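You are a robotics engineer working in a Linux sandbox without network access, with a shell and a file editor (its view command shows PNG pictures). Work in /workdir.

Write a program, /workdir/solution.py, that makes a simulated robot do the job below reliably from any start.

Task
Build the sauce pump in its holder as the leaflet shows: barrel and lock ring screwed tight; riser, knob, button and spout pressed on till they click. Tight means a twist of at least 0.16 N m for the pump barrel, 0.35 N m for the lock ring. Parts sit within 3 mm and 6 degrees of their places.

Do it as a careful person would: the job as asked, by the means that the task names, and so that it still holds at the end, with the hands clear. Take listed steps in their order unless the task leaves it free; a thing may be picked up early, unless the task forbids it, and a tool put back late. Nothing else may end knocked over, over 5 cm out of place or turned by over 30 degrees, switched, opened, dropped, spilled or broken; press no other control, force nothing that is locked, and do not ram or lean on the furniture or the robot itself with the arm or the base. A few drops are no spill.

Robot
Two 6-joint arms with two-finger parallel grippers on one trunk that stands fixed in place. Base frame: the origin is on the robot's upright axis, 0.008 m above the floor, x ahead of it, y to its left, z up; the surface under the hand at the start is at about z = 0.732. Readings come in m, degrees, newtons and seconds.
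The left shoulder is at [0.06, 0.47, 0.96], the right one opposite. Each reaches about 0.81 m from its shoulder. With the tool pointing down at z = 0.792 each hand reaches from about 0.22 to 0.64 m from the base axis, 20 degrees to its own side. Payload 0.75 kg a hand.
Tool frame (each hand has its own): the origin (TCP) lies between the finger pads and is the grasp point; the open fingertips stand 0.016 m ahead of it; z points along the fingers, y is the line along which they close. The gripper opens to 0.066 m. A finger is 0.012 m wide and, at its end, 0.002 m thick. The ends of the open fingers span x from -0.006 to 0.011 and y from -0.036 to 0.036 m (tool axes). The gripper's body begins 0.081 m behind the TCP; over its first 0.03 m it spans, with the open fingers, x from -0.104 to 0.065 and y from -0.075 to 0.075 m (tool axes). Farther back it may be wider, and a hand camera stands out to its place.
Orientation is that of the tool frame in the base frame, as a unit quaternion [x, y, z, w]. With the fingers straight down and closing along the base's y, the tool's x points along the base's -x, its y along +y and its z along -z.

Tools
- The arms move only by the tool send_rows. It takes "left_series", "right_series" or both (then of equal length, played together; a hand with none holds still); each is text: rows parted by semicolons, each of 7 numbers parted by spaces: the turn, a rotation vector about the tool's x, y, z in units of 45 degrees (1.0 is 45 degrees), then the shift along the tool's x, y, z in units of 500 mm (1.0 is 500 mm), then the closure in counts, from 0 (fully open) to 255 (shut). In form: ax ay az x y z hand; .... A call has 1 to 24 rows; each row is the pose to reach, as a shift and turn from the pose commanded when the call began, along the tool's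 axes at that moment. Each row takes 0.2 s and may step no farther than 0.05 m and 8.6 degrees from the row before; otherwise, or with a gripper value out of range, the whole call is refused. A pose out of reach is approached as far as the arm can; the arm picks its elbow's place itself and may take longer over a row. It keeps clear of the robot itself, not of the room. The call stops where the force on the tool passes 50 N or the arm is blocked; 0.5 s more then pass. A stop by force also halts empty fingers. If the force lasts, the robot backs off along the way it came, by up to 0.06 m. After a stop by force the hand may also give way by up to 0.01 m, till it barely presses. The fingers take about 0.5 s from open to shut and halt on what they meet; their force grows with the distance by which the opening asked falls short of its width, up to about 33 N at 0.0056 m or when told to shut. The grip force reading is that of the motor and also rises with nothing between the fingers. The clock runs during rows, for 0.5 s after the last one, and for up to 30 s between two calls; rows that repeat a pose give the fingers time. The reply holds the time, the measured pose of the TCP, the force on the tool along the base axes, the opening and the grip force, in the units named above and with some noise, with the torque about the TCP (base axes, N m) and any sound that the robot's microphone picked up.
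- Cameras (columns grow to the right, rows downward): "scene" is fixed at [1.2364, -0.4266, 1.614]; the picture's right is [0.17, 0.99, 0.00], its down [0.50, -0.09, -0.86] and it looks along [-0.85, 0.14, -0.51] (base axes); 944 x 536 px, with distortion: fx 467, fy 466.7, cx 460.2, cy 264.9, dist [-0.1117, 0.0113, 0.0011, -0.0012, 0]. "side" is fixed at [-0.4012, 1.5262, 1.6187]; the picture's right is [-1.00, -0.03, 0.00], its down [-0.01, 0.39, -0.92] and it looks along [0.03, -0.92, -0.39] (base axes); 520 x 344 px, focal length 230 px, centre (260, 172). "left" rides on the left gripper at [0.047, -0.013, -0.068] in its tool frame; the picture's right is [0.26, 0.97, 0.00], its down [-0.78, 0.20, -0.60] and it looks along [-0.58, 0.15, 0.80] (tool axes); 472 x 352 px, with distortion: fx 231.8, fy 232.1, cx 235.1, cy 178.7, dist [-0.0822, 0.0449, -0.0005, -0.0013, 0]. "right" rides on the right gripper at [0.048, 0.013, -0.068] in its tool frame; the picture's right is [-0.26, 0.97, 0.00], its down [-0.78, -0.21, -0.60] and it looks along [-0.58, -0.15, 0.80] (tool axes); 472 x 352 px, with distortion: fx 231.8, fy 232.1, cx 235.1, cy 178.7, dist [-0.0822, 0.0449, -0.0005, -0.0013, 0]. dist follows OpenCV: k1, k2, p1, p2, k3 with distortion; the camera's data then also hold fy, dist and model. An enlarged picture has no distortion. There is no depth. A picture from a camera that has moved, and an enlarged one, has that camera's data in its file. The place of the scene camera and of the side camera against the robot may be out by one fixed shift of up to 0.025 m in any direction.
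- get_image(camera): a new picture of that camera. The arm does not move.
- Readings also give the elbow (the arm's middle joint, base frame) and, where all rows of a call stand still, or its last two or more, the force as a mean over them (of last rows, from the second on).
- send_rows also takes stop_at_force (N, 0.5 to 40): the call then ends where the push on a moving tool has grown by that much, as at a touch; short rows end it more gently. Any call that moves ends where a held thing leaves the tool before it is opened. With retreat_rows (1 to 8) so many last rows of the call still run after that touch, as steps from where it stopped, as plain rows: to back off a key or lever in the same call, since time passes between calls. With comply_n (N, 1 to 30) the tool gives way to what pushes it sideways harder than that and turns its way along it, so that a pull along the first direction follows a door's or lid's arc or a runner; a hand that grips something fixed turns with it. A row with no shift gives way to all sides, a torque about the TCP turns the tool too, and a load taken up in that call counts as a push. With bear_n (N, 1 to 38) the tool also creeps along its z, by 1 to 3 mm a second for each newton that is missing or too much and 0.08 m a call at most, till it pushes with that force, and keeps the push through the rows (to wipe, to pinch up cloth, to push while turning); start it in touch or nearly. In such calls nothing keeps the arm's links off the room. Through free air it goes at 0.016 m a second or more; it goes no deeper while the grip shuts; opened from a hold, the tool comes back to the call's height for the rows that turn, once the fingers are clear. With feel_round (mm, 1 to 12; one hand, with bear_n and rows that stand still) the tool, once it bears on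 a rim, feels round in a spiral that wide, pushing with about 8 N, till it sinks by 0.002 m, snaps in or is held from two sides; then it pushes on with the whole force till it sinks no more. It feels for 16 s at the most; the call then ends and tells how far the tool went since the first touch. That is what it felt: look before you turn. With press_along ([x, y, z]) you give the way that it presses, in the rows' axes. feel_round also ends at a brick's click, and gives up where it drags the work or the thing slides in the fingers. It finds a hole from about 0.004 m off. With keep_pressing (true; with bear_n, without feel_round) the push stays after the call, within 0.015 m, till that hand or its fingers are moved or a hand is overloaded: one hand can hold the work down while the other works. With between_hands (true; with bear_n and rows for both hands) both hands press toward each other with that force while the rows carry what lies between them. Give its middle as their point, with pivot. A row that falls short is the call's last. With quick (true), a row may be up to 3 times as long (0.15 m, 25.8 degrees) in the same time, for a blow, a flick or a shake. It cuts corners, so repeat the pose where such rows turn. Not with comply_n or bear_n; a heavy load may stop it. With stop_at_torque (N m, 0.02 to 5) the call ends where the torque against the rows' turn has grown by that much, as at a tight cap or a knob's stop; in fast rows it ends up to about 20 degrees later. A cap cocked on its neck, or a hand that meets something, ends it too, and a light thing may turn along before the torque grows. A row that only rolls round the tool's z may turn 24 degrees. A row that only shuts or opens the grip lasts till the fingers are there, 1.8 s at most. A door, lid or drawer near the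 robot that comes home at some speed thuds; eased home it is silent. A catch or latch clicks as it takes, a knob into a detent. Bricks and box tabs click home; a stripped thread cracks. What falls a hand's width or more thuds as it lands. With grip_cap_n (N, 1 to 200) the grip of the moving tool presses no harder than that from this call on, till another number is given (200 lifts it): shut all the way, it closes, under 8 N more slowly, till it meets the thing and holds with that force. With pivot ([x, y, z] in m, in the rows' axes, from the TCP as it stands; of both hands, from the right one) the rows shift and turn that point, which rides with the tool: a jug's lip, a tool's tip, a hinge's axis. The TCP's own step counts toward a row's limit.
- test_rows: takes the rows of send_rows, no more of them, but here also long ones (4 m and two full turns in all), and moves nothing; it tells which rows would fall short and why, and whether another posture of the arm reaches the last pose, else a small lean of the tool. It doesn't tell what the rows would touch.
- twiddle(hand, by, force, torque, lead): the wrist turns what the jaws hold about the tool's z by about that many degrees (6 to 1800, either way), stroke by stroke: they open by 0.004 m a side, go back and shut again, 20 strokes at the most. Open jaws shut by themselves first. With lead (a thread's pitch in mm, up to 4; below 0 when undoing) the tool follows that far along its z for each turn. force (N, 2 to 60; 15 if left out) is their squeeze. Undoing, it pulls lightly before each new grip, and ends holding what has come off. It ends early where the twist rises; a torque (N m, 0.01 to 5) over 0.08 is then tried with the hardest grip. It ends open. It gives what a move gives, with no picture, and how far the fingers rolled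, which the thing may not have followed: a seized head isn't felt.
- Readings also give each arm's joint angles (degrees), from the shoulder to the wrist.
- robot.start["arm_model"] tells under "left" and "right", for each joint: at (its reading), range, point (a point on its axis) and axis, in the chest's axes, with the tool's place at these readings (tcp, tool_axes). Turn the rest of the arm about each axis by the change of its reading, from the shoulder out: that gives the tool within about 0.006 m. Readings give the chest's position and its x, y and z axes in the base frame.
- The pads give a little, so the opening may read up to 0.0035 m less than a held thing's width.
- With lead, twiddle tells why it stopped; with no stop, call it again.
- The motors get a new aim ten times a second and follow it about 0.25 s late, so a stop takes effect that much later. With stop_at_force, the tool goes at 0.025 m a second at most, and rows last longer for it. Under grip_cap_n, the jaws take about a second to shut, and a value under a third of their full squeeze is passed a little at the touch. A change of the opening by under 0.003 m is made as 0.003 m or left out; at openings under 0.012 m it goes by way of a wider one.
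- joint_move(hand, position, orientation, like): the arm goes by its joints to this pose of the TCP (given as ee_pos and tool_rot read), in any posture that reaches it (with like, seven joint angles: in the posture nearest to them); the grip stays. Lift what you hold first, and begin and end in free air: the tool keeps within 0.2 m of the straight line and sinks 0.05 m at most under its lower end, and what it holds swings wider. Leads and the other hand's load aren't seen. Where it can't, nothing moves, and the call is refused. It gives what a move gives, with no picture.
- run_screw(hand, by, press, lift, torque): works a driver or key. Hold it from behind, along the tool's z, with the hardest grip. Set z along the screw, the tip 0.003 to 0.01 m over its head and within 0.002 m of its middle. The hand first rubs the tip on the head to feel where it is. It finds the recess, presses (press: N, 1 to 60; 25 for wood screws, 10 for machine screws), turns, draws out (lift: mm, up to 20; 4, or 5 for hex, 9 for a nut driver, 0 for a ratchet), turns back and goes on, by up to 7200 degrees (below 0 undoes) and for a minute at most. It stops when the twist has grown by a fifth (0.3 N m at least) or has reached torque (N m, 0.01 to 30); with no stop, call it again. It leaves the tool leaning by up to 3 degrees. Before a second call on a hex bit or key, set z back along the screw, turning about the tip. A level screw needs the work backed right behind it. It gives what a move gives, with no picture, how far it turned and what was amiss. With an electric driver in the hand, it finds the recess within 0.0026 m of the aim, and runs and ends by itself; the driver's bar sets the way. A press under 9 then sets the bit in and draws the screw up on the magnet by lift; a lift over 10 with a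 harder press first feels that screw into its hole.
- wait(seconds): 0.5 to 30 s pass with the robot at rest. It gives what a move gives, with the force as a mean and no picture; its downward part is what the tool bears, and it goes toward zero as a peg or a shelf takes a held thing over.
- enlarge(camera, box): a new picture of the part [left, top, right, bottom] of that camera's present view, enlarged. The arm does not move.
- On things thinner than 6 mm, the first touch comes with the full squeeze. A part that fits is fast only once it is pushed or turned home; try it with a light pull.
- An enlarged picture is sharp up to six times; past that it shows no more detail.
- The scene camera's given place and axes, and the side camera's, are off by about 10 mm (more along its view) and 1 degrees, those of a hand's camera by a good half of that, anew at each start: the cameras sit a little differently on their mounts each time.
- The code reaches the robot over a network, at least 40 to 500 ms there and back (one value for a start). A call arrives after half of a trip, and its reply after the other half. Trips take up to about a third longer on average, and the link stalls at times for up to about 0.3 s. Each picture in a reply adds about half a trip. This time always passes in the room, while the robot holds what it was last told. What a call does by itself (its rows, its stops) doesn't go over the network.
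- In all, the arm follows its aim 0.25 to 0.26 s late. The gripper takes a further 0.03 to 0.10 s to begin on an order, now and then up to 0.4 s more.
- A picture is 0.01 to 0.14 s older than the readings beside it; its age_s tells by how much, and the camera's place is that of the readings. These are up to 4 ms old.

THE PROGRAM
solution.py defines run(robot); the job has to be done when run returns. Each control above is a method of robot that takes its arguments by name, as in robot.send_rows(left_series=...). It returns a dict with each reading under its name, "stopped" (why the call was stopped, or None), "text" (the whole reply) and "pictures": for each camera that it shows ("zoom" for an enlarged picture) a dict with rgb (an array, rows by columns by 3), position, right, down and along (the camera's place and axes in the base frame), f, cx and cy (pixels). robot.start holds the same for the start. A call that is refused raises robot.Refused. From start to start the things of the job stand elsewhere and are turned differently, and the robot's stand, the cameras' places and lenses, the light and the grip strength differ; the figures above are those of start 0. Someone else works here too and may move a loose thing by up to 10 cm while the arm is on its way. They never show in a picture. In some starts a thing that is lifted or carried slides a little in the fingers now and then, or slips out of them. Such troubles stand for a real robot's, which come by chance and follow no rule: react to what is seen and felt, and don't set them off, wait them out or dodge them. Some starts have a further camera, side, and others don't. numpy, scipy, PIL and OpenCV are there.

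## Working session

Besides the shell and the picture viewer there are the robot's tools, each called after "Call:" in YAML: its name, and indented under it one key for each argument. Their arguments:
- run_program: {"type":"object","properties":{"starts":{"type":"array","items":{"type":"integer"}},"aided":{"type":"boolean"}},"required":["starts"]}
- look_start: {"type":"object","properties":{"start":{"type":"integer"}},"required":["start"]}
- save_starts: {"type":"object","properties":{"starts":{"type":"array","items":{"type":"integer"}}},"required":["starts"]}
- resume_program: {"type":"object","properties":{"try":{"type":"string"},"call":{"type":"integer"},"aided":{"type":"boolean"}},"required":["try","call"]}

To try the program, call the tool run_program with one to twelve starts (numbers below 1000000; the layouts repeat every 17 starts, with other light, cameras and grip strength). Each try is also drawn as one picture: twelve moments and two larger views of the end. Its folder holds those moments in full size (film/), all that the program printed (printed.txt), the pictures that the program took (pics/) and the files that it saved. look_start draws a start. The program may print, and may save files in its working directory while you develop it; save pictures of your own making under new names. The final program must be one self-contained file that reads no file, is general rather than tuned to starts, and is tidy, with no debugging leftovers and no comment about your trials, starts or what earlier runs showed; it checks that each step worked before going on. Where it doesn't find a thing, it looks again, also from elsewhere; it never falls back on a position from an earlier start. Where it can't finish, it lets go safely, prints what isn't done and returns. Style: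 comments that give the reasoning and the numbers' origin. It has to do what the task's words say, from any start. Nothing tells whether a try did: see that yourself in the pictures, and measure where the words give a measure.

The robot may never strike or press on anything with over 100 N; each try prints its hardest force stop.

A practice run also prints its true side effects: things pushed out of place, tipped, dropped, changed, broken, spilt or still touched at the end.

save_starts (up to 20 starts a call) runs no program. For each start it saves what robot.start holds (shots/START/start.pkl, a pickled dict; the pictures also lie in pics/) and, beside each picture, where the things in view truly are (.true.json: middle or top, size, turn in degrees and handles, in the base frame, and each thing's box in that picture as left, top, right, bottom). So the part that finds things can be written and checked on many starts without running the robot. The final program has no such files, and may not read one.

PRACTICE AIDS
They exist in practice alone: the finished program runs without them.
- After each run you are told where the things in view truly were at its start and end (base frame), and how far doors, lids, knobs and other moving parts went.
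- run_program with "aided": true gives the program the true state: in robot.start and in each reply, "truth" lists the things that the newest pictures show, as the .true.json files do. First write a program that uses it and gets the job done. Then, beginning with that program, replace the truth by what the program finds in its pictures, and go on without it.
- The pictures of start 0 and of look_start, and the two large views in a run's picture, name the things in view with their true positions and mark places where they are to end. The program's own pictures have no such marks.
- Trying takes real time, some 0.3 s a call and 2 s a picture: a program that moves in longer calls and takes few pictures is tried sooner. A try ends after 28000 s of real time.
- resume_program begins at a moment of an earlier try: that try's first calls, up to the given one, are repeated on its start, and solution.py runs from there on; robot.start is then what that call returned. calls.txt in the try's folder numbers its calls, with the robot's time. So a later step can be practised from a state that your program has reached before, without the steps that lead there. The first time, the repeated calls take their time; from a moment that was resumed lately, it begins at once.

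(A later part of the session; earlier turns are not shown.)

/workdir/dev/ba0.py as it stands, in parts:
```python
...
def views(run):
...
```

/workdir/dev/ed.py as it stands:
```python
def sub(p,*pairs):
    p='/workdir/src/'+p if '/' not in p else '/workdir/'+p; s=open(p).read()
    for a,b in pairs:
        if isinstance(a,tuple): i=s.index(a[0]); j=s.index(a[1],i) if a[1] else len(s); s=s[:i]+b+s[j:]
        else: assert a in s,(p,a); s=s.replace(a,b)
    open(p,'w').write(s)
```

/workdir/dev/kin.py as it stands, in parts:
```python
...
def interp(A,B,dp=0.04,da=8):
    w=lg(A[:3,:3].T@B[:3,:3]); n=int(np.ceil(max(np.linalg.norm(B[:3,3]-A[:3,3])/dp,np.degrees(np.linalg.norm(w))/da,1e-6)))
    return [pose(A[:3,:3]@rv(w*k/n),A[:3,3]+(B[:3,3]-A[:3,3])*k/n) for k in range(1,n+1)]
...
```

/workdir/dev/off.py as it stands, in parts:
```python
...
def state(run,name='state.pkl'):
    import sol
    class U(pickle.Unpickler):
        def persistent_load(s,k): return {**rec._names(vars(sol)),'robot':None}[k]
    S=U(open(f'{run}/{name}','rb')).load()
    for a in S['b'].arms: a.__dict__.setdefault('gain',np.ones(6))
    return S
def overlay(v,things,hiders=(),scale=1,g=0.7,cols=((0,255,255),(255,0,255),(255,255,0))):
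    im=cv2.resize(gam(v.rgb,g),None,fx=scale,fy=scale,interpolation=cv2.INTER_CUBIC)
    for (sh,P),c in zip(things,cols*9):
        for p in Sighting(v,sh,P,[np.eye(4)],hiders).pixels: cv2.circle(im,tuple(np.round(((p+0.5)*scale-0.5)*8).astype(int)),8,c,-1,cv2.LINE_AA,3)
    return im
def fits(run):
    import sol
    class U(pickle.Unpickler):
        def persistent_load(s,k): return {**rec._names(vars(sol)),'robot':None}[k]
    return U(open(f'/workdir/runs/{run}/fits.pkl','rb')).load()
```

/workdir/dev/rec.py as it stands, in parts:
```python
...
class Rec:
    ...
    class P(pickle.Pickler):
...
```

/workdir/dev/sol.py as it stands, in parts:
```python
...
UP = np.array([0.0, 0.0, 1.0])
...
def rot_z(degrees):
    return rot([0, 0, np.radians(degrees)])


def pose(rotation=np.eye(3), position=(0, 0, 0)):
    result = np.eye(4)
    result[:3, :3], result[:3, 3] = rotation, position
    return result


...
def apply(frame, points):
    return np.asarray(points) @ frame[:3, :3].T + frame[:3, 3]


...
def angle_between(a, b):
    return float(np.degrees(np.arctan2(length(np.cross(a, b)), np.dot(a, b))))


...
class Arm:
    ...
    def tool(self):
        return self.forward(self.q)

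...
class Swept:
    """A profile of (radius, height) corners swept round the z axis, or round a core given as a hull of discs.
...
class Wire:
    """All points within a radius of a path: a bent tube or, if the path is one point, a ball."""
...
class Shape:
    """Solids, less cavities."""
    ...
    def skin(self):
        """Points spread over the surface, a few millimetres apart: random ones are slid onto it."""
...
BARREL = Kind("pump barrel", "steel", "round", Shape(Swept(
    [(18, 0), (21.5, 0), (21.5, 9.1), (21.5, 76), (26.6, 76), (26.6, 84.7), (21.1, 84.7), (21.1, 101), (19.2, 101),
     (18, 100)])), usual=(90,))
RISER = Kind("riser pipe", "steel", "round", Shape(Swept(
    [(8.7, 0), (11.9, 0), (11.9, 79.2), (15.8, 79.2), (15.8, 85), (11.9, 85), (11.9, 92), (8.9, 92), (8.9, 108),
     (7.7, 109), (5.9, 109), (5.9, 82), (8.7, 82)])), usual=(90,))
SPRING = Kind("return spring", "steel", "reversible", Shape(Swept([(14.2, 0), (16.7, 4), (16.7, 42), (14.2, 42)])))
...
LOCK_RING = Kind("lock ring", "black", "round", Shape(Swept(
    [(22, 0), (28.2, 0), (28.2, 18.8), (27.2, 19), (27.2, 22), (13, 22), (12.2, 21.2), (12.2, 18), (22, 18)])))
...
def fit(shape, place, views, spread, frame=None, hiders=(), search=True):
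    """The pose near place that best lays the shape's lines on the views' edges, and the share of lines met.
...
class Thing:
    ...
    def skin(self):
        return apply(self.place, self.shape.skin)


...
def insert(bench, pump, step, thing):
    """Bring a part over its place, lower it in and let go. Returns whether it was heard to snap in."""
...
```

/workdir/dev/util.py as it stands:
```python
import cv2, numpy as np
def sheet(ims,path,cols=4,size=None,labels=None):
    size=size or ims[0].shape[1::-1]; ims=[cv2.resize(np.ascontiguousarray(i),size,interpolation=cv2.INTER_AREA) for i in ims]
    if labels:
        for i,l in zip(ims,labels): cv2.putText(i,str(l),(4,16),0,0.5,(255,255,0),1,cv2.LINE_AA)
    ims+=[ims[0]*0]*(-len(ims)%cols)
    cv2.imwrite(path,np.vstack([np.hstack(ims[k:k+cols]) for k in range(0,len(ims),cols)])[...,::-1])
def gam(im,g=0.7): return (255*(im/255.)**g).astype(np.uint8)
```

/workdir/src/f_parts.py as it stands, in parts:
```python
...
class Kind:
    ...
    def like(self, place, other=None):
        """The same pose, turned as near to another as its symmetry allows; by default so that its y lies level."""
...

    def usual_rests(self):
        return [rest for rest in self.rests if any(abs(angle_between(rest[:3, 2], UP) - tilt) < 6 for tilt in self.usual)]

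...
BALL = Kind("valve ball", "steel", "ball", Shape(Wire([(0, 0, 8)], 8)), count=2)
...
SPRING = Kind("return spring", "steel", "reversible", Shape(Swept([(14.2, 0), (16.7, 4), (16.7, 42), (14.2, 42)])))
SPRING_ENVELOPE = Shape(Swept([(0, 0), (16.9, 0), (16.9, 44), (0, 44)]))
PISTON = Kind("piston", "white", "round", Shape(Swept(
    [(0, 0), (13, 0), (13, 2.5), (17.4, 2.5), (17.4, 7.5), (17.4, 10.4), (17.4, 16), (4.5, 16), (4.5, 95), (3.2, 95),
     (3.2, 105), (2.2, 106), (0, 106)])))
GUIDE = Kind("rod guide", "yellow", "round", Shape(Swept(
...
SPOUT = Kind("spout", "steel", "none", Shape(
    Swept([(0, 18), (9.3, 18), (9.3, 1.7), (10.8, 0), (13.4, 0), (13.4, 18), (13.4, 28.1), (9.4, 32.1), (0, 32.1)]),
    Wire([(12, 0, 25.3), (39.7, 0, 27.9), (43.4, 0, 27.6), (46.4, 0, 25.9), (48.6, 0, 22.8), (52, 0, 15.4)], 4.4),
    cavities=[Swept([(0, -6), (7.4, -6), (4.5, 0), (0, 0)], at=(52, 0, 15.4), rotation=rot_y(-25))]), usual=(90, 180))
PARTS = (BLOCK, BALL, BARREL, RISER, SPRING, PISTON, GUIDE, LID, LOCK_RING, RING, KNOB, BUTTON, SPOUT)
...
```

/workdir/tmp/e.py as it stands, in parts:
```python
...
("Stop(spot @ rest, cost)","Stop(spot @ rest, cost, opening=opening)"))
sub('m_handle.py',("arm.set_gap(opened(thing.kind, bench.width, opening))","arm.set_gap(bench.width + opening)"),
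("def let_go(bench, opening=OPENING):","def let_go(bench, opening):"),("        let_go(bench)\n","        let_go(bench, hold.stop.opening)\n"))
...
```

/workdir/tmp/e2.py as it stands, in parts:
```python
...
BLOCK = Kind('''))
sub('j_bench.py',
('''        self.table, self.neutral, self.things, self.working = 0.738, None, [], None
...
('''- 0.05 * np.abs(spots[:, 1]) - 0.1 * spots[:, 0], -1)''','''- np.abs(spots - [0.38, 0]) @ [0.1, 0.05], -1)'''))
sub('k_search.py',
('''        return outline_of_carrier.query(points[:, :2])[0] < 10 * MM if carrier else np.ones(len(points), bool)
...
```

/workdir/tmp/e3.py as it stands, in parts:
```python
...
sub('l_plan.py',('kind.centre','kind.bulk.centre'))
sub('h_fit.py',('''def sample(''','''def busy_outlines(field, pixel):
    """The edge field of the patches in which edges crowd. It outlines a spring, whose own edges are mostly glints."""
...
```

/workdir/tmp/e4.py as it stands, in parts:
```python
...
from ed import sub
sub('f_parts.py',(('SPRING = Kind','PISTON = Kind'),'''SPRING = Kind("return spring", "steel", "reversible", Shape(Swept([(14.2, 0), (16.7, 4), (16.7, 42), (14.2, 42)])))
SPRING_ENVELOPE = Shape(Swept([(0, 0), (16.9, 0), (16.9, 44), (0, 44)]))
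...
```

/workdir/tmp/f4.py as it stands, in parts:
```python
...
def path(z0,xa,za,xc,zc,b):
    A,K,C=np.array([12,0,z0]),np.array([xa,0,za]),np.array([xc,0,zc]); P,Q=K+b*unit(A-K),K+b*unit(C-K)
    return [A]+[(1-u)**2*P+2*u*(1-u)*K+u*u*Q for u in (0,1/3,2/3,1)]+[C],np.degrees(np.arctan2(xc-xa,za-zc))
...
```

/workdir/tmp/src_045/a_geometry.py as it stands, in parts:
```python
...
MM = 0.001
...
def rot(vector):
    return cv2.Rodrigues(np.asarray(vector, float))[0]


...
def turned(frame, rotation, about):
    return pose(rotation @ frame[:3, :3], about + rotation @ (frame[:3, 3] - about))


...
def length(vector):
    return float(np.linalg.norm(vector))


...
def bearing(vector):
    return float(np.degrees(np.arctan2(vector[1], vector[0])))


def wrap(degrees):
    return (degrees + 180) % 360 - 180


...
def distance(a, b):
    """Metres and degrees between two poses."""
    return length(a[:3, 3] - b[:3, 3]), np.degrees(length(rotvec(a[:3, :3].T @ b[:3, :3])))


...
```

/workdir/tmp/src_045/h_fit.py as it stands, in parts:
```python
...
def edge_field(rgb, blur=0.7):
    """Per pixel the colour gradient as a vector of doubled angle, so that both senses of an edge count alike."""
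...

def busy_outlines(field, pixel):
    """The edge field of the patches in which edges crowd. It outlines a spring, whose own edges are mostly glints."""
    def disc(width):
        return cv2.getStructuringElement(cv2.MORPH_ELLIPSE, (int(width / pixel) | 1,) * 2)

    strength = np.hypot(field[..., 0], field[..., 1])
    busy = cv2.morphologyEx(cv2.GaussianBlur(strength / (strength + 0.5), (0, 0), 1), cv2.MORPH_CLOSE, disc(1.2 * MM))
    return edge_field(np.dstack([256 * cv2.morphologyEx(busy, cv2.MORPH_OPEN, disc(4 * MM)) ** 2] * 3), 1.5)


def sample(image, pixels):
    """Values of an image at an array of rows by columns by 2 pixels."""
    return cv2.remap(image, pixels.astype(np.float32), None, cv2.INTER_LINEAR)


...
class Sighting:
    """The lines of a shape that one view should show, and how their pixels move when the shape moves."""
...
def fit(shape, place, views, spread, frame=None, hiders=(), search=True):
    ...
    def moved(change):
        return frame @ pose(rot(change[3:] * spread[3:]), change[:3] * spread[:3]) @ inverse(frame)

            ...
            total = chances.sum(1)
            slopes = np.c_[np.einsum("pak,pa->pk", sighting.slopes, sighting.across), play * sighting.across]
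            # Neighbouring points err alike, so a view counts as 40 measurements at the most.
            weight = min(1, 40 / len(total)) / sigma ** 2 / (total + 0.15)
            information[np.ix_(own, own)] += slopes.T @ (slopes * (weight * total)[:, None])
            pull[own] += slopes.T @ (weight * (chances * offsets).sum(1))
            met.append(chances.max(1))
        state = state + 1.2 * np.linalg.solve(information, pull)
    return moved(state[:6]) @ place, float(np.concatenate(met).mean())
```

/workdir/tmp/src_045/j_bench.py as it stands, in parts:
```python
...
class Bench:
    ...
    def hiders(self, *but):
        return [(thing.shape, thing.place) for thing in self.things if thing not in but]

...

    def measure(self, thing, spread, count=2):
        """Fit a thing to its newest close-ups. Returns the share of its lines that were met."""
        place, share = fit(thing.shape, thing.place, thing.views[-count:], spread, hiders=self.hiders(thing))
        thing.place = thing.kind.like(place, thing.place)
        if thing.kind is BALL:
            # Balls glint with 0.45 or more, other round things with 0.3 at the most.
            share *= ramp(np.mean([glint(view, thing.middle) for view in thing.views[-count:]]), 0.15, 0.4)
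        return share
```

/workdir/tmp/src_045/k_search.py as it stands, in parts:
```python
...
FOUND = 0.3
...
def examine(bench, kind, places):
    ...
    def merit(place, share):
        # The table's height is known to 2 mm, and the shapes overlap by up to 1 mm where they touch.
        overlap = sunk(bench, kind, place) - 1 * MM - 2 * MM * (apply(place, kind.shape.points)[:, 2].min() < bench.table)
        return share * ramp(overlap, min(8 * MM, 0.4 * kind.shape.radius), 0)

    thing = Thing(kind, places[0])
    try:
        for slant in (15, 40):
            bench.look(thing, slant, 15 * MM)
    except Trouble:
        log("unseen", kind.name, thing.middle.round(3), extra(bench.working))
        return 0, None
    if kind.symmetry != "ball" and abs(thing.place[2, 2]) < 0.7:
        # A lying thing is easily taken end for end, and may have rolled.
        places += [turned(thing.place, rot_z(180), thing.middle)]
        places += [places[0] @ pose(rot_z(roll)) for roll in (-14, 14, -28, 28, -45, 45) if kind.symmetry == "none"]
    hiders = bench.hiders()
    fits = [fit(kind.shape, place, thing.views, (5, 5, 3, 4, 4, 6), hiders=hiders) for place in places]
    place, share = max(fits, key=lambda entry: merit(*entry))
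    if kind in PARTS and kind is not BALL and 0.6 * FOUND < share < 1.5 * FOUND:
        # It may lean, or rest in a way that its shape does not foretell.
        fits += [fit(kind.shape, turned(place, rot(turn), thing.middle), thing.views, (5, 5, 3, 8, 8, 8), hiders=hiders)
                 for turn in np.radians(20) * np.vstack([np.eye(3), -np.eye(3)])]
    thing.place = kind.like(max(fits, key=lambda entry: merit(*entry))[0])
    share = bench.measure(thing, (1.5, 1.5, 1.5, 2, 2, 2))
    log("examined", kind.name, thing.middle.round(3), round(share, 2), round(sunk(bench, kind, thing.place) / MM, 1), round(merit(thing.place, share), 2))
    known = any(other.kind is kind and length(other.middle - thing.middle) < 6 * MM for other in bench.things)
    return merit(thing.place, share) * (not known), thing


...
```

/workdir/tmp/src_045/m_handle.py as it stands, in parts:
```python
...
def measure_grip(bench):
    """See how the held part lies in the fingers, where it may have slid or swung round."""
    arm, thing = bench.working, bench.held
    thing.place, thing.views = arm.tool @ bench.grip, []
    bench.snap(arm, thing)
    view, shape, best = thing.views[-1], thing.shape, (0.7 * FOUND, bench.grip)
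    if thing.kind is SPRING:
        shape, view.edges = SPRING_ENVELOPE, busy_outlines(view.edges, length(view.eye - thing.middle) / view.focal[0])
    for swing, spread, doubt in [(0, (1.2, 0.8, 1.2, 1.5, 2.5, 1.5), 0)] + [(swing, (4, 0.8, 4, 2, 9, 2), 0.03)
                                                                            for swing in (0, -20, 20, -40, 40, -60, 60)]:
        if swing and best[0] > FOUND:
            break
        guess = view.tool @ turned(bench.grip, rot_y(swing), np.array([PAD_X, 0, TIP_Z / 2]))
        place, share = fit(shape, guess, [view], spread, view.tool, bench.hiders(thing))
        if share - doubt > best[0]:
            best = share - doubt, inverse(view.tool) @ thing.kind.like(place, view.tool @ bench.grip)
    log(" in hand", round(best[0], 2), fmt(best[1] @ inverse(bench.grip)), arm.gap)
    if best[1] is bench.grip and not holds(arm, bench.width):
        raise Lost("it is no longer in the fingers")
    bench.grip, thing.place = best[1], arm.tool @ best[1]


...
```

```bash
cd /workdir && export OMP_NUM_THREADS=1 && cat > tmp/sp4.py <<'E'
import sys,re,glob,os; sys.path.insert(0,'dev')
from off import *
np.set_printoptions(suppress=True,precision=1)
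def helix(n=6.5,e=.75,pe=3.4,R=15.2,r=1.6,H=45,hand=1):
    t=np.linspace(0,n,int(n*24)+1); z=np.interp(t,[0,e,n-e,n],[r,r+e*pe,H-r-e*pe,H-r])
    return Shape(Wire(np.c_[R*np.cos(2*np.pi*t),hand*R*np.sin(2*np.pi*t),z],r))
H=helix(); ims=[]; tt=[]
for p in sorted(glob.glob('runs/045*'))[:5]:
    for e in fits(p[5:]):
        if e['kind'] is not SPRING: continue
        v=e['views'][-1]; P=v.tool@e['after'] if e['where']=='grip' else e['after']
        r=[fit(H,P@pose(rot_z(ro)),e['views'],(1.5,1.5,1.5,2,2,2),hiders=e['hiders']) for ro in range(0,360,60)]
        q,s=max(r,key=lambda x:x[1]); print(p[-2:],e['where'],e['call'],round(e.get('share',0),2),[round(s,2) for _,s in r],(apply(q,H.middle)-apply(P,H.middle))*1e3,round(angle_between(P[:3,2],UP)))
        if p[-2:] in('49','50'): ims+=[gam(v.rgb,.7),overlay(v,[(H,q)],e['hiders'])]; tt+=[e['where'],'%.2f'%s]
sheet(ims[:12],'tmp/a.png',4,(400,298),tt[:12])
E
time python3 tmp/sp4.py
```

```text
49 take 405 0.5 [0.4, 0.4, 0.41, 0.43, 0.43, 0.42] [ 0.4 -0.1  0.1] 1
49 grip 410 0 [0.37, 0.38, 0.36, 0.38, 0.4, 0.37] [ 0.5  0.5 -1.3] 0
49 grip 412 0 [0.39, 0.37, 0.35, 0.42, 0.42, 0.4] [ 1.1 -0.5 -2. ] 1
49 confirm 426 0.0 [0.0, 0.0, 0.0, 0.0, 0.0, 0.0] [0. 0. 0.] 0
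49 confirm 429 0.65 [0.53, 0.54, 0.52, 0.52, 0.53, 0.54] [-0.2  0.  -0.2] 1
50 examine 485 0.07 [0.06, 0.06, 0.07, 0.07, 0.07, 0.07] [-0.9 -2.2  0.2] 7
50 examine 490 0.41 [0.33, 0.33, 0.33, 0.37, 0.36, 0.37] [-1.  -0.3 -0.3] 1
50 take 492 0.54 [0.41, 0.41, 0.42, 0.41, 0.44, 0.41] [ 0.   1.5 -0.1] 2
50 grip 496 0 [0.56, 0.54, 0.51, 0.55, 0.54, 0.52] [0.1 0.6 1.2] 1
50 grip 498 0 [0.46, 0.48, 0.47, 0.47, 0.48, 0.47] [-0.3  0.4  0.1] 3
50 confirm 515 0.56 [0.47, 0.47, 0.48, 0.49, 0.49, 0.48] [ 1.2 -0.  -0.1] 0
51 take 318 0.53 [0.46, 0.46, 0.48, 0.49, 0.51, 0.46] [-0.1 -0.1  1. ] 1
51 grip 322 0 [0.49, 0.47, 0.47, 0.5, 0.53, 0.54] [-0.3 -0.   0. ] 2
51 examine 342 0.12 [0.04, 0.06, 0.05, 0.05, 0.06, 0.05] [-0.3  1.7 -0.2] 7
51 examine 348 0.15 [0.07, 0.06, 0.07, 0.06, 0.07, 0.08] [ 0.1 -0.8 -0.3] 3
51 examine 352 0.29 [0.21, 0.19, 0.19, 0.2, 0.2, 0.2] [-0.5 -0.3  0.2] 13
51 examine 356 0.08 [0.07, 0.06, 0.06, 0.07, 0.07, 0.07] [ 0.3  0.2 -0.8] 7
51 examine 360 0.39 [0.12, 0.11, 0.12, 0.13, 0.1, 0.12] [-0.1  3.8 -0.8] 80
51 examine 364 0.19 [0.09, 0.09, 0.09, 0.09, 0.1, 0.1] [0.3 2.2 3.9] 85
51 take 367 0.24 [0.12, 0.1, 0.1, 0.1, 0.11, 0.12] [ 0.8  2.4 -2.1] 80
51 examine 373 0.29 [0.1, 0.09, 0.09, 0.1, 0.09, 0.08] [-0.8  4.1 -1.5] 81
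51 examine 390 0.12 [0.06, 0.06, 0.08, 0.07, 0.05, 0.07] [ 2.3 -2.  -1.4] 12
51 examine 396 0.14 [0.09, 0.09, 0.09, 0.09, 0.1, 0.1] [-0.4 -1.1  0.3] 11
51 examine 403 0.09 [0.05, 0.05, 0.05, 0.05, 0.05, 0.05] [0.8 2.3 1.7] 8
51 examine 407 0.17 [0.08, 0.08, 0.09, 0.08, 0.08, 0.08] [-0.9  1.4 -1.8] 9
51 examine 412 0.13 [0.05, 0.04, 0.04, 0.05, 0.05, 0.05] [-0.2 -2.5 -1.7] 64
51 examine 416 0.22 [0.07, 0.07, 0.07, 0.08, 0.07, 0.08] [ 0.3 -1.4 -0.7] 86
51 examine 422 0.14 [0.06, 0.05, 0.05, 0.06, 0.07, 0.07] [ 0.3 -0.3 -1.6] 86
51 examine 427 0.13 [0.07, 0.06, 0.06, 0.07, 0.06, 0.06] [3.5 1.1 0.2] 85
51 examine 498 0.18 [0.14, 0.14, 0.13, 0.14, 0.14, 0.14] [-2.9  0.2  0.9] 2
51 examine 503 0.18 [0.11, 0.12, 0.12, 0.12, 0.1, 0.11] [-1.3 -1.2 -2.9] 12
51 examine 508 0.19 [0.1, 0.11, 0.09, 0.09, 0.1, 0.11] [ 0.3  0.2 -1. ] 2
51 examine 512 0.13 [0.07, 0.07, 0.08, 0.08, 0.08, 0.07] [ 0.2 -0.7 -0.8] 6
51 examine 518 0.07 [0.07, 0.06, 0.05, 0.06, 0.06, 0.06] [-0.1 -1.2 -0.4] 6
51 examine 522 0.12 [0.08, 0.07, 0.08, 0.07, 0.08, 0.08] [1.9 1.  0.4] 2
51 examine 526 0.12 [0.09, 0.08, 0.08, 0.08, 0.08, 0.09] [-1.7  0.  -1.6] 4
51 examine 531 0.14 [0.09, 0.09, 0.1, 0.1, 0.09, 0.09] [-1.4  1.2 -1. ] 8
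51 examine 538 0.11 [0.07, 0.08, 0.07, 0.08, 0.07, 0.07] [-0.6 -1.   1. ] 9
51 examine 543 0.07 [0.05, 0.06, 0.05, 0.05, 0.05, 0.05] [ 1.7  1.5 -1.1] 6
51 examine 548 0.21 [0.08, 0.08, 0.09, 0.09, 0.08, 0.08] [ 3.6 -1.  -0.4] 85
51 examine 552 0.21 [0.1, 0.1, 0.1, 0.1, 0.1, 0.11] [0.7 2.9 2.9] 90
51 examine 558 0.08 [0.04, 0.03, 0.04, 0.04, 0.04, 0.03] [0.8 0.9 1.9] 82
51 examine 562 0.11 [0.08, 0.08, 0.09, 0.1, 0.09, 0.08] [ 2.9 -0.9 -1.5] 88
51 examine 566 0.21 [0.08, 0.07, 0.07, 0.08, 0.08, 0.08] [-1.2  0.4 -1.1] 86
51 examine 570 0.27 [0.1, 0.11, 0.11, 0.11, 0.12, 0.11] [ 1.2  0.6 -0.9] 83
51 examine 574 0.11 [0.05, 0.05, 0.05, 0.05, 0.04, 0.05] [1.4 0.9 3. ] 85
51 examine 578 0.1 [0.05, 0.05, 0.06, 0.06, 0.05, 0.05] [-0.7  2.8 -0.4] 85
51 examine 582 0.11 [0.05, 0.06, 0.06, 0.06, 0.06, 0.05] [0.4 1.1 1. ] 75
51 examine 587 0.12 [0.04, 0.04, 0.04, 0.04, 0.05, 0.04] [-0.3 -2.5  1.8] 88
52 take 412 0.53 [0.55, 0.56, 0.53, 0.54, 0.55, 0.56] [ 0.3 -0.1 -1. ] 1
52 grip 417 0 [0.56, 0.52, 0.52, 0.5, 0.5, 0.55] [ 0.4 -0.4 -0.4] 1
52 grip 419 0 [0.56, 0.54, 0.51, 0.52, 0.53, 0.54] [-0.4 -1.  -1.5] 3
52 confirm 437 0.67 [0.57, 0.57, 0.58, 0.57, 0.56, 0.55] [0.8 0.9 0.4] 1
54 take 321 0.54 [0.51, 0.48, 0.52, 0.53, 0.54, 0.53] [0.3 0.2 0.1] 1
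54 grip 325 0 [0.53, 0.52, 0.5, 0.5, 0.52, 0.53] [ 0.2 -0.2 -0.6] 2
54 grip 327 0 [0.54, 0.51, 0.5, 0.52, 0.52, 0.52] [ 0.2  0.2 -0.2] 3
54 confirm 344 0.7 [0.54, 0.55, 0.53, 0.52, 0.52, 0.52] [-0.6 -0.4 -0.3] 1
real	1m9.625s
user	1m10.073s
sys	0m0.387s
```

View /workdir/tmp/a.png

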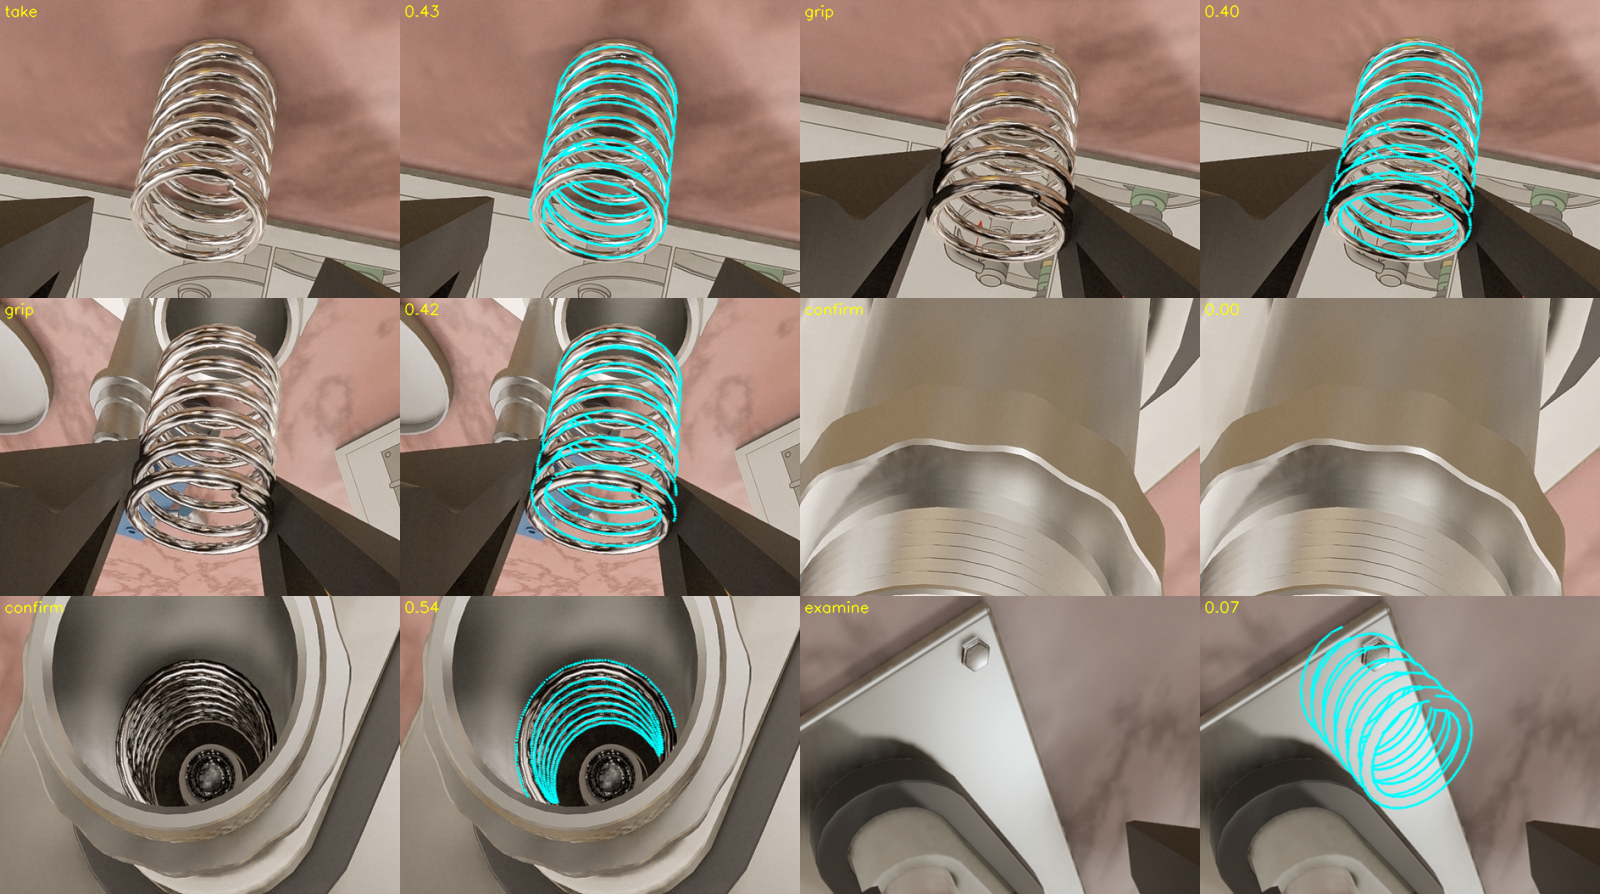

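```bash
cd /workdir && export OMP_NUM_THREADS=1 && cat > tmp/y2.py <<'E'
import sys,re; sys.path.insert(0,'/workdir/dev')
from off import *
np.set_printoptions(precision=1,suppress=True)
for p in sorted(glob.glob('runs/045*')):
    o=[]
    for e in fits(p[5:]):
        if e['where']=='confirm' and e['kind'] in(BARREL,LOCK_RING,RISER):
            T={x['name']:x for x in e['truth']}; x=T.get(e['kind'].name)
            o.append(f"{e['kind'].name[-6:]} t{x and x['tilt']} {(apply(e['after'],e['kind'].shape.middle)-apply(e['before'],e['kind'].shape.middle))*1e3}")
    print(p[-2:],' | '.join(o))
E
python3 tmp/y2.py; grep -h "stroke\| tight" runs/045_*/log.txt | cut -c1-44 | paste - - - - | cut -c1-200
```

```text
49 barrel t0 [-0.5  1.  -0.4] | r pipe t0 [0.1 0.2 0.9] | k ring t0 [-1.1  0.7  0.2]
50 barrel t0 [ 0.1  0.2 -0.1] | r pipe t0 [ 0.2  0.3 -0.3] | k ring t0 [-1.   0.4  0.1]
51 barrel t0 [-0.5 -0.5  0.6] | r pipe t0 [0.3 0.5 0.8]
52 barrel t0 [ 1.  -0.7 -0.7] | r pipe t0 [ 0.8 -0.2  0.9] | k ring t0 [ 0.3  0.1 -0.2]
54 barrel t0 [0.5 0.6 1.1] | r pipe t0 [-0.2  0.2  0.7] | k ring t0 [ 0.4 -0.2  0.1]
57 barrel t0 [ 1.6 -1.1 -0.1] | r pipe t0 [1.2 0.7 0.4] | k ring t0 [-1.7  0.6  0.8]
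58 barrel t0 [ 1.3  0.6 -0.3] | r pipe t0 [ 0.5  1.6 -0.4] | k ring t0 [-1.4  0.3 -0. ]
59 barrel t0 [ 3.6 -0.9 -0.3] | r pipe t0 [ 0.3 -0.2  0.5] | k ring t0 [1.  0.4 0.2]
60 barrel t0 [ 0.6 -0.6 -0.2] | r pipe t0 [ 0.6 -0.6  1. ] | k ring t0 [ 0.2  0.6 -0.1]
73 barrel t0 [ 2.2 -0.7  1.2] | r pipe t0 [ 1.4 -0.4  0.3] | k ring t0 [0.7 0.5 0.1]
[246]  stroke right 112 lean 20 [[40.0, 60.0	[357]  tight True 19.00000000000057 4 [([0.4	[592]  stroke right 120 lean 25 [[39.0, 59.0	[738]  tight True -9.0 12 [([0.496, -0.019, 
[250]  stroke left 168 lean 10 [[46.0, 58.0,	[332]  tight True -15.0 4 [([0.485, 0.075, 0	[705]  stroke left 152 lean 10 [[46.0, 55.0,	[814]  tight True -12.0 12 [([0.485, 0.076, 
[215]  stroke left 288 lean 0 [[45.0, 57.0, 	[286]  tight True -5.0 4 [([0.472, 0.056, 0.	[228]  stroke left 108 lean 25 [[54.0, 59.0,	[327]  tight True -12.999999999999432 12 [([
[605]  stroke left 104 lean 25 [[54.0, 58.0,	[777]  tight True -26.99999999999909 12 [([0	[228]  stroke left 288 lean 0 [[32.0, 32.0, 	[286]  tight True -5.0 12 [([0.465, 0.217, 0
[492]  stroke left 288 lean 0 [[32.0, 30.0, 	[567]  tight True -10.0 12 [([0.465, 0.217, 	[231]  stroke right 128 lean 20 [[41.0, 60.0	[316]  tight True -5.0 12 [([0.485, -0.018, 
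[564]  stroke right 116 lean 20 [[41.0, 58.0	[715]  tight True -25.0 12 [([0.485, -0.017,	[223]  stroke left 168 lean 5 [[45.0, 58.0, 	[298]  tight True -9.0 12 [([0.494, 0.068, 0
[500]  stroke left 164 lean 10 [[46.0, 55.0,	[603]  tight True 630.0000000000009 12 [([0.	[294]  stroke right 120 lean 25 [[39.0, 62.0	[377]  tight True -1.0 12 [([0.51, -0.019, 0
[663]  stroke right 112 lean 25 [[39.0, 60.0	[803]  tight True -27.99999999999909 12 [([0	[233]  stroke right 288 lean 0 [[46.0, 55.0,	[313]  tight True -25.0 4 [([0.46, -0.051, 0
[523]  stroke right 288 lean 0 [[46.0, 54.0,	[557]  tight True 699.0000000000009 12 [([0.	[296]  stroke left 288 lean 0 [[42.0, 50.0, 	[353]  tight True -5.0 12 [([0.48, 0.094, 0.
[570]  stroke left 288 lean 0 [[42.0, 50.0, 	[593]  tight True 818.0000000000009 12 [([0.		
```

```bash
cd /workdir && export OMP_NUM_THREADS=1 && python3 - <<'E'
import sys; sys.path.insert(0,'dev')
from ed import sub
sub('f_parts.py',("""SPRING_ENVELOPE = Shape(Swept([(0, 0), (16.9, 0), (16.9, 44), (0, 44)]))
""","""SPRING_ENVELOPE = Shape(Swept([(0, 0), (16.9, 0), (16.9, 44), (0, 44)]))
SPRING_COILS = Shape(Wire([rot_z(angle) @ [15.2, 0, np.interp(angle, (0, 270, 2070, 2340), (1.6, 4.2, 40.8, 43.4))]
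                           for angle in range(0, 2341, 15)], 1.6))
"""),
("""    def usual_rests(self):""",'''    def rolls(self, place):
        """A pose and, for the spout, those rolled aside: its thin tube has too few lines to draw a fit round."""
        return [place @ pose(rot_z(roll)) for roll in ((0, -12, 12, -24, 24, -38, 38) if self is SPOUT else (0,))]

    def lookalikes(self, place):
        """A pose and those that are easily taken for it: rolled, or end for end."""
        flipped = place @ turned(np.eye(4), rot([np.pi, 0, 0]), self.shape.middle)
        return self.rolls(place) + [flipped] * (self in PARTS and self.symmetry in ("none", "round"))

    def usual_rests(self):'''))
sub('h_fit.py',(("def busy_outlines","def sample"),'''def outlined(view, point):
    """The view with only the edges of the patches in which edges crowd. That outlines a spring, whose own are mostly glints."""
    def disc(width):
        return cv2.getStructuringElement(cv2.MORPH_ELLIPSE, (int(width * view.focal[0] / length(view.eye - point)) | 1,) * 2)

    strength, result = np.linalg.norm(view.edges, axis=-1), copy(view)
    busy = cv2.morphologyEx(cv2.GaussianBlur(strength / (strength + 0.5), (0, 0), 1), cv2.MORPH_CLOSE, disc(1.2 * MM))
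    result.edges = edge_field(np.dstack([256 * cv2.morphologyEx(busy, cv2.MORPH_OPEN, disc(4 * MM)) ** 2] * 3), 1.5)
    return result


'''),
("""    return moved(state[:6]) @ place, float(np.concatenate(met).mean())
""",'''    return moved(state[:6]) @ place, float(np.concatenate(met).mean())


def likeliest(shape, places, views, spread, frame=None, hiders=()):
    """The fit from any of these poses for which the most lines speak, beyond the fifth that chance may meet."""
    def evidence(place, share):
        return (share - 0.2) * sum(len(Sighting(view, shape, place, [np.eye(4)], hiders).points) for view in views)

    return max((fit(shape, place, views, spread, frame, hiders) for place in places), key=lambda entry: evidence(*entry))


def match(kind, places, views, spread, hiders):
    """The likeliest pose of a thing in close-ups, and the share of its lines that are met."""
    if kind is not SPRING or abs(places[0][2, 2]) > 0.7:
        return likeliest(kind.shape, places, views, spread, hiders=hiders)
    # A lying spring is placed by its outline, and proved by its coils, of whose many lines a smaller share is met.
    place = likeliest(SPRING_ENVELOPE, places, [outlined(view, places[0][:3, 3]) for view in views], spread, hiders=hiders)[0]
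    rolled = [place @ pose(rot_z(roll)) for roll in (0, 180)]
    return place, 1.4 * likeliest(SPRING_COILS, rolled, views, (1.5, 1.5, 1.5, 2, 2, 2), hiders=hiders)[1]
'''))
sub('j_bench.py',(("    def measure(self","        thing.place = thing.kind.like(place, thing.place)"),'''    def measure(self, thing, spread, count=2, others=()):
        """Fit a thing to its newest close-ups, also from other poses. Returns the share of its lines that were met."""
        places = [*thing.kind.lookalikes(thing.place), *others]
        place, share = match(thing.kind, places, thing.views[-count:], spread, self.hiders(thing))
'''))
sub('m_handle.py',("        shape, view.edges = SPRING_ENVELOPE, busy_outlines(view.edges, length(view.eye - thing.middle) / view.focal[0])","        shape, view = SPRING_ENVELOPE, outlined(view, thing.middle)"),
("fit(shape, guess, [view], spread, view.tool, bench.hiders(thing))","likeliest(shape, thing.kind.rolls(guess), [view], spread, view.tool, bench.hiders(thing))"))
E
head -30 src/a_geometry.py; sed -n '/def like/,/def rolls/p' src/f_parts.py | head -3; cat src/i_find.py | sed -n '/def guesses/,$p'
```

```text
import itertools
from collections import namedtuple
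from functools import cache, cached_property
from heapq import heappop, heappush
from operator import itemgetter

import cv2
import numpy as np
from scipy.spatial import ConvexHull, cKDTree
from scipy.spatial.distance import cdist
from scipy.spatial.transform import Rotation

# Lengths are in metres and poses are 4 x 4 matrices in the base frame, unless a name says otherwise.
MM = 0.001
UP = np.array([0.0, 0.0, 1.0])


class Trouble(Exception):
    """A step did not work out."""


class Lost(Trouble):
    """A part is not where it was thought to be."""


class Barred(Trouble):
    """No chain of holds takes a part where it is to go."""


# ---------------------------------------------------------------- geometry
    def like(self, place, other=None):
        """The same pose, turned as near to another as its symmetry allows; by default so that its y lies level."""
        if self.symmetry == "none":
    def guesses(self, kind, rests, allowed, neutral, most=12):
        """The best poses for a kind, with their scores. allowed(points) tells where its middle may be."""
        tints = np.array([np.minimum(tint(layer.astype(np.float32), kind.colour, neutral), self.open)
                          for layer in self.colours], np.float32)
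        grid = np.argwhere(self.open[::4, ::4]) * 4 * self.CELL
        grid = np.c_[grid, np.zeros(len(grid))]
        corner = np.r_[self.low, self.table]
        grid = grid[allowed(corner + grid)]
        near = (np.argwhere(np.ones((7, 7, 3))) - [3, 3, 0]) * [self.CELL, self.CELL, self.LAYER]
        found = []
        for rest in rests if len(grid) else ():
            pattern = seen_from_above(kind, rest, self.CEILING)
            turns = kind.symmetry == "none" or abs(rest[2, 2]) < 0.99
            step = min(12, np.degrees(9 * MM / kind.shape.radius))
            yaws = np.arange(0, 360, step) if turns else [0]
            scores = np.array([self.match(self.soft, tints, pattern, grid, yaw, 0.33) for yaw in yaws])
            for _ in range(4 * most):
                i, j = np.unravel_index(scores.argmax(), scores.shape)
                if scores[i, j] <= 0:
                    break
                scores[np.ix_(np.abs(wrap(np.array(yaws) - yaws[i])) < 2.5 * step,
                              np.abs(grid - grid[j]).max(1) < 0.4 * kind.shape.radius + 4 * MM)] = 0
                fine = yaws[i] + step * np.array([-0.5, -0.25, 0, 0.25, 0.5] if turns else [0])
                close = np.array([self.match(self.sharp, tints, pattern, grid[j] + near, yaw) for yaw in fine])
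                # Most things lie on the table itself rather than on the board or on the holder's plate.
                close *= 1 - 15 * near[:, 2]
                a, b = np.unravel_index(close.argmax(), close.shape)
                found.append((close[a, b], pose(rot_z(fine[a]), corner + grid[j] + near[b]) @ rest))
        best = []
        for score, place in sorted(found, key=lambda entry: -entry[0]):
            if all(kind.apart(place, other) > 0.3 * kind.shape.radius + 4 * MM for _, other in best):
                best.append((score, place))
        return best[:most]

    def sparkles(self, neutral, allowed, most=8):
        """Guesses for a ball on the open table. Its outline hardly shows, but it is a small spot of high contrast."""
        colours = self.colours[2].astype(np.float32)
        contrast = np.linalg.norm(colours - cv2.GaussianBlur(colours, (0, 0), 2.5), axis=-1)
        radii = np.hypot(*np.mgrid[-12:13, -12:13]) * self.CELL
        disc, around = (mask / mask.sum() for mask in (radii <= 8 * MM, np.abs(radii - 15 * MM) <= 3 * MM))
        scores = (cv2.filter2D(contrast, -1, disc - 2 * around) * (self.open == 1)
                  * cv2.filter2D(tint(colours, "steel", neutral), -1, disc))
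        cells = np.argwhere((scores == cv2.dilate(scores, np.ones((11, 11)))) & (scores > 0))
        spots = np.c_[self.low + cells * self.CELL, np.full(len(cells), self.table)]
        found = [(2 * scores[tuple(cell)], pose(position=spot)) for cell, spot in zip(cells, spots) if allowed(spot[None])]
        return sorted(found, key=lambda entry: -entry[0])[:most]
```

```bash
cd /workdir && export OMP_NUM_THREADS=1 && python3 - <<'E'
import sys; sys.path.insert(0,'dev')
from ed import sub
sub('a_geometry.py',("from functools import","from copy import copy\nfrom functools import"))
sub('k_search.py',(("    if kind.symmetry != \"ball\" and abs(thing.place[2, 2]) < 0.7:","    share = bench.measure(thing, (1.5"),'''    if kind.symmetry != "ball" and abs(thing.place[2, 2]) < 0.7:
        # A lying thing is easily taken end for end, and may have rolled.
        places += [turned(thing.place, rot_z(180), thing.middle), *kind.rolls(places[0])[1:]]
    fits = [match(kind, [place], thing.views, (5, 5, 3, 4, 4, 6), bench.hiders()) for place in places]
    place, share = max(fits, key=lambda entry: merit(*entry))
    if kind in PARTS and kind is not BALL and 0.5 * FOUND < share < 1.5 * FOUND:
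        # It may lean, or rest on another face.
        foot = np.r_[apply(place, kind.shape.middle)[:2], thing.skin[:, 2].min()]
        places = [turned(place, rot(turn), thing.middle) for turn in np.radians(20) * np.vstack([np.eye(3), -np.eye(3)])]
        places += [pose(rot_z(yaw), foot) @ rest for rest in kind.rests for yaw in kind.headings(rest, 24)]
        fits += [match(kind, [place], thing.views, (5, 5, 3, 8, 8, 10), bench.hiders()) for place in places]
    thing.place = kind.like(max(fits, key=lambda entry: merit(*entry))[0])
'''))
sub('f_parts.py',("    def rolls(self, place):",'''    def headings(self, rest, step):
        """Turns about the upright, so many degrees apart, that make a difference to it in this rest."""
        return np.arange(0, 360, step if self.symmetry == "none" or abs(rest[2, 2]) < 0.99 else 360)

    def rolls(self, place):'''))
sub('i_find.py',('''            turns = kind.symmetry == "none" or abs(rest[2, 2]) < 0.99
            step = min(12, np.degrees(9 * MM / kind.shape.radius))
            yaws = np.arange(0, 360, step) if turns else [0]
''','''            step = min(12, np.degrees(9 * MM / kind.shape.radius))
            yaws = kind.headings(rest, step)
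'''),("wrap(np.array(yaws) - yaws[i])","wrap(yaws - yaws[i])"),("0.25, 0.5] if turns else [0])","0.25, 0.5] if len(yaws) > 1 else [0])"))
E
python3 dev/build.py; cat > tmp/y3.py <<'E'
import sys,re; sys.path.insert(0,'/workdir/dev')
from off import *
np.set_printoptions(precision=1,suppress=True)
for p in sorted(glob.glob('runs/045*')):
    o=[]
    for e in fits(p[5:]):
        if e['kind'] is not SPOUT or len(o)>7: continue
        T={x['name']:x for x in e['truth']}; x=T.get('spout'); v=e['views'][-1]
        if e['where']=='grip': old=v.tool@e['after']; P,s=likeliest(SPOUT.shape,SPOUT.rolls(v.tool@e['before']),[v],(1.2,.8,1.2,1.5,2.5,1.5),v.tool,e['hiders'])
        else: old=e['after']; P,s=match(SPOUT,SPOUT.lookalikes(e['before']),e['views'],e['spread'],e['hiders'])
        o.append(f"{e['where'][0]} {e.get('share',0):.2f}>{s:.2f} d{distance(P,old)[1]:.0f}"+(f" y{wrap(bearing(P[:3,0])-x['yaw']):.0f}" if x and x['tilt']<15 and P[2,2]>.9 else ''))
    print(p[-2:],' | '.join(o))
E
time python3 tmp/y3.py
```

```text
49 t 0.60>0.60 d0 | e 0.25>0.25 d0 | e 0.16>0.16 d0 | e 0.19>0.19 d10 | e 0.11>0.11 d0 | e 0.11>0.12 d178 | e 0.47>0.47 d0 | t 0.62>0.62 d0
50 t 0.60>0.60 d0 | g 0.00>0.55 d0 | g 0.00>0.50 d0 | t 0.62>0.62 d0 | t 0.60>0.60 d0 | g 0.00>0.60 d0 | g 0.00>0.56 d24 y22 | t 0.61>0.61 d0 y-1
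51 
52 t 0.45>0.45 d0 | g 0.00>0.60 d0 | g 0.00>0.61 d0 | t 0.59>0.59 d0 | t 0.58>0.58 d0 | g 0.00>0.52 d24 | g 0.00>0.61 d12 | t 0.41>0.58 d14 y-0
54 t 0.49>0.49 d0 | g 0.00>0.57 d0 | g 0.00>0.60 d0 | t 0.12>0.09 d40 | e 0.18>0.20 d15 | e 0.58>0.58 d0 | t 0.57>0.59 d11 | g 0.00>0.58 d0
57 t 0.62>0.62 d0 | g 0.00>0.57 d0 | g 0.00>0.56 d0 | t 0.57>0.57 d0 | g 0.00>0.58 d12 | g 0.00>0.55 d24 y-24 | t 0.62>0.62 d0 y-0 | g 0.00>0.62 d0 y-0
58 t 0.52>0.52 d0 | g 0.00>0.55 d0 | g 0.00>0.55 d0 | t 0.59>0.59 d0 | g 0.00>0.58 d38 | g 0.00>0.56 d12 y13 | t 0.62>0.62 d0 y-0 | g 0.00>0.57 d0 y0
59 t 0.59>0.59 d0 | g 0.00>0.53 d24 | g 0.00>0.64 d0 | t 0.39>0.42 d24 y-4 | g 0.00>0.52 d21 y-1 | g 0.00>0.64 d19 y-0 | c 0.34>0.61 d16 y-0
60 t 0.58>0.58 d0 | g 0.00>0.63 d0 | g 0.00>0.59 d0 | t 0.55>0.55 d0 y-1 | t 0.56>0.56 d0 y-1 | g 0.00>0.55 d0 y-2 | g 0.00>0.70 d0 y-1 | c 0.68>0.68 d0 y-1
73 t 0.49>0.49 d0 | g 0.00>0.58 d0 | g 0.00>0.62 d0 | t 0.60>0.60 d0 | t 0.60>0.60 d0 | g 0.00>0.58 d0 | g 0.00>0.65 d0 y0 | g 0.00>0.62 d0 y-0
real	0m42.345s
user	0m42.634s
sys	0m0.581s
```

```bash
cd /workdir && export OMP_NUM_THREADS=1 && cat > tmp/y4.py <<'E'
import sys,re; sys.path.insert(0,'/workdir/dev')
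from off import *
np.set_printoptions(precision=1,suppress=True); ims=[];tt=[]
for p in sorted(glob.glob('runs/045*')):
    for e in fits(p[5:]):
        if e['kind'] is not SPOUT or e['where']=='examine': continue
        v=e['views'][-1]; g=e['where']=='grip'; r=[]
        for Q in SPOUT.rolls(v.tool@e['before'] if g else e['before']):
            P,s=fit(SPOUT.shape,Q,[v],(1.2,.8,1.2,1.5,2.5,1.5) if g else e['spread'],v.tool if g else None,e['hiders']); n=len(Sighting(v,SPOUT.shape,P,[np.eye(4)],e['hiders']).points); r.append(((s-.2)*n,s,P))
        k=int(np.argmax([x[0] for x in r]))
        if distance(r[0][2],r[k][2])[1]>4 and r[k][1]>.3:
            print(p[-2:],e['where'],e['call'],[f'{a:.0f}/{s:.2f}' for a,s,_ in r]); ims.append(overlay(v,[(SPOUT.shape,r[0][2]),(SPOUT.shape,r[k][2])],e['hiders'])); tt.append(f"{p[-2:]} {e['call']}")
sheet(ims[:16],'tmp/a.png',4,(400,298),tt[:16])
E
time python3 tmp/y4.py
```

```text
49 grip 969 ['59/0.59', '61/0.60', '55/0.54', '61/0.59', '51/0.49', '51/0.55', '52/0.51']
49 grip 972 ['67/0.65', '64/0.62', '68/0.61', '61/0.60', '63/0.56', '61/0.59', '61/0.54']
50 grip 990 ['49/0.57', '48/0.56', '49/0.59', '51/0.57', '51/0.56', '47/0.54', '49/0.55']
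52 grip 906 ['49/0.51', '48/0.49', '50/0.52', '54/0.52', '51/0.54', '46/0.46', '46/0.49']
52 grip 909 ['67/0.61', '67/0.61', '66/0.62', '65/0.60', '64/0.62', '63/0.57', '66/0.62']
52 take 924 ['76/0.41', '133/0.58', '45/0.32', '82/0.44', '37/0.30', '46/0.34', '41/0.31']
52 take 926 ['69/0.39', '149/0.63', '57/0.36', '81/0.43', '39/0.31', '49/0.35', '42/0.31']
52 grip 932 ['53/0.36', '120/0.57', '45/0.34', '48/0.36', '38/0.32', '19/0.27', '42/0.37']
52 grip 934 ['44/0.33', '123/0.58', '41/0.33', '64/0.40', '38/0.33', '27/0.29', '41/0.36']
52 confirm 952 ['53/0.35', '128/0.56', '28/0.28', '72/0.41', '38/0.30', '62/0.39', '42/0.31']
54 take 751 ['101/0.57', '80/0.48', '103/0.59', '86/0.48', '65/0.44', '83/0.46', '74/0.48']
57 grip 858 ['57/0.59', '58/0.58', '56/0.58', '57/0.57', '54/0.57', '53/0.54', '56/0.54']
57 grip 861 ['55/0.57', '54/0.55', '53/0.55', '55/0.55', '52/0.55', '53/0.54', '53/0.52']
58 grip 751 ['50/0.58', '51/0.58', '52/0.58', '52/0.58', '50/0.56', '52/0.58', '51/0.55']
58 grip 754 ['47/0.56', '45/0.54', '48/0.56', '45/0.54', '47/0.52', '46/0.54', '45/0.51']
59 grip 925 ['71/0.52', '65/0.49', '70/0.52', '62/0.47', '72/0.53', '63/0.48', '68/0.49']
59 take 940 ['54/0.39', '59/0.38', '64/0.48', '71/0.42', '68/0.52', '55/0.37', '57/0.42']
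59 grip 944 ['50/0.40', '49/0.35', '51/0.44', '105/0.52', '54/0.49', '42/0.33', '56/0.51']
59 grip 948 ['63/0.45', '57/0.37', '61/0.49', '143/0.64', '63/0.53', '61/0.39', '63/0.55']
59 confirm 972 ['47/0.34', '134/0.60', '56/0.40', '137/0.61', '56/0.43', '57/0.37', '58/0.46']
real	0m46.030s
user	0m46.424s
sys	0m0.523s
```

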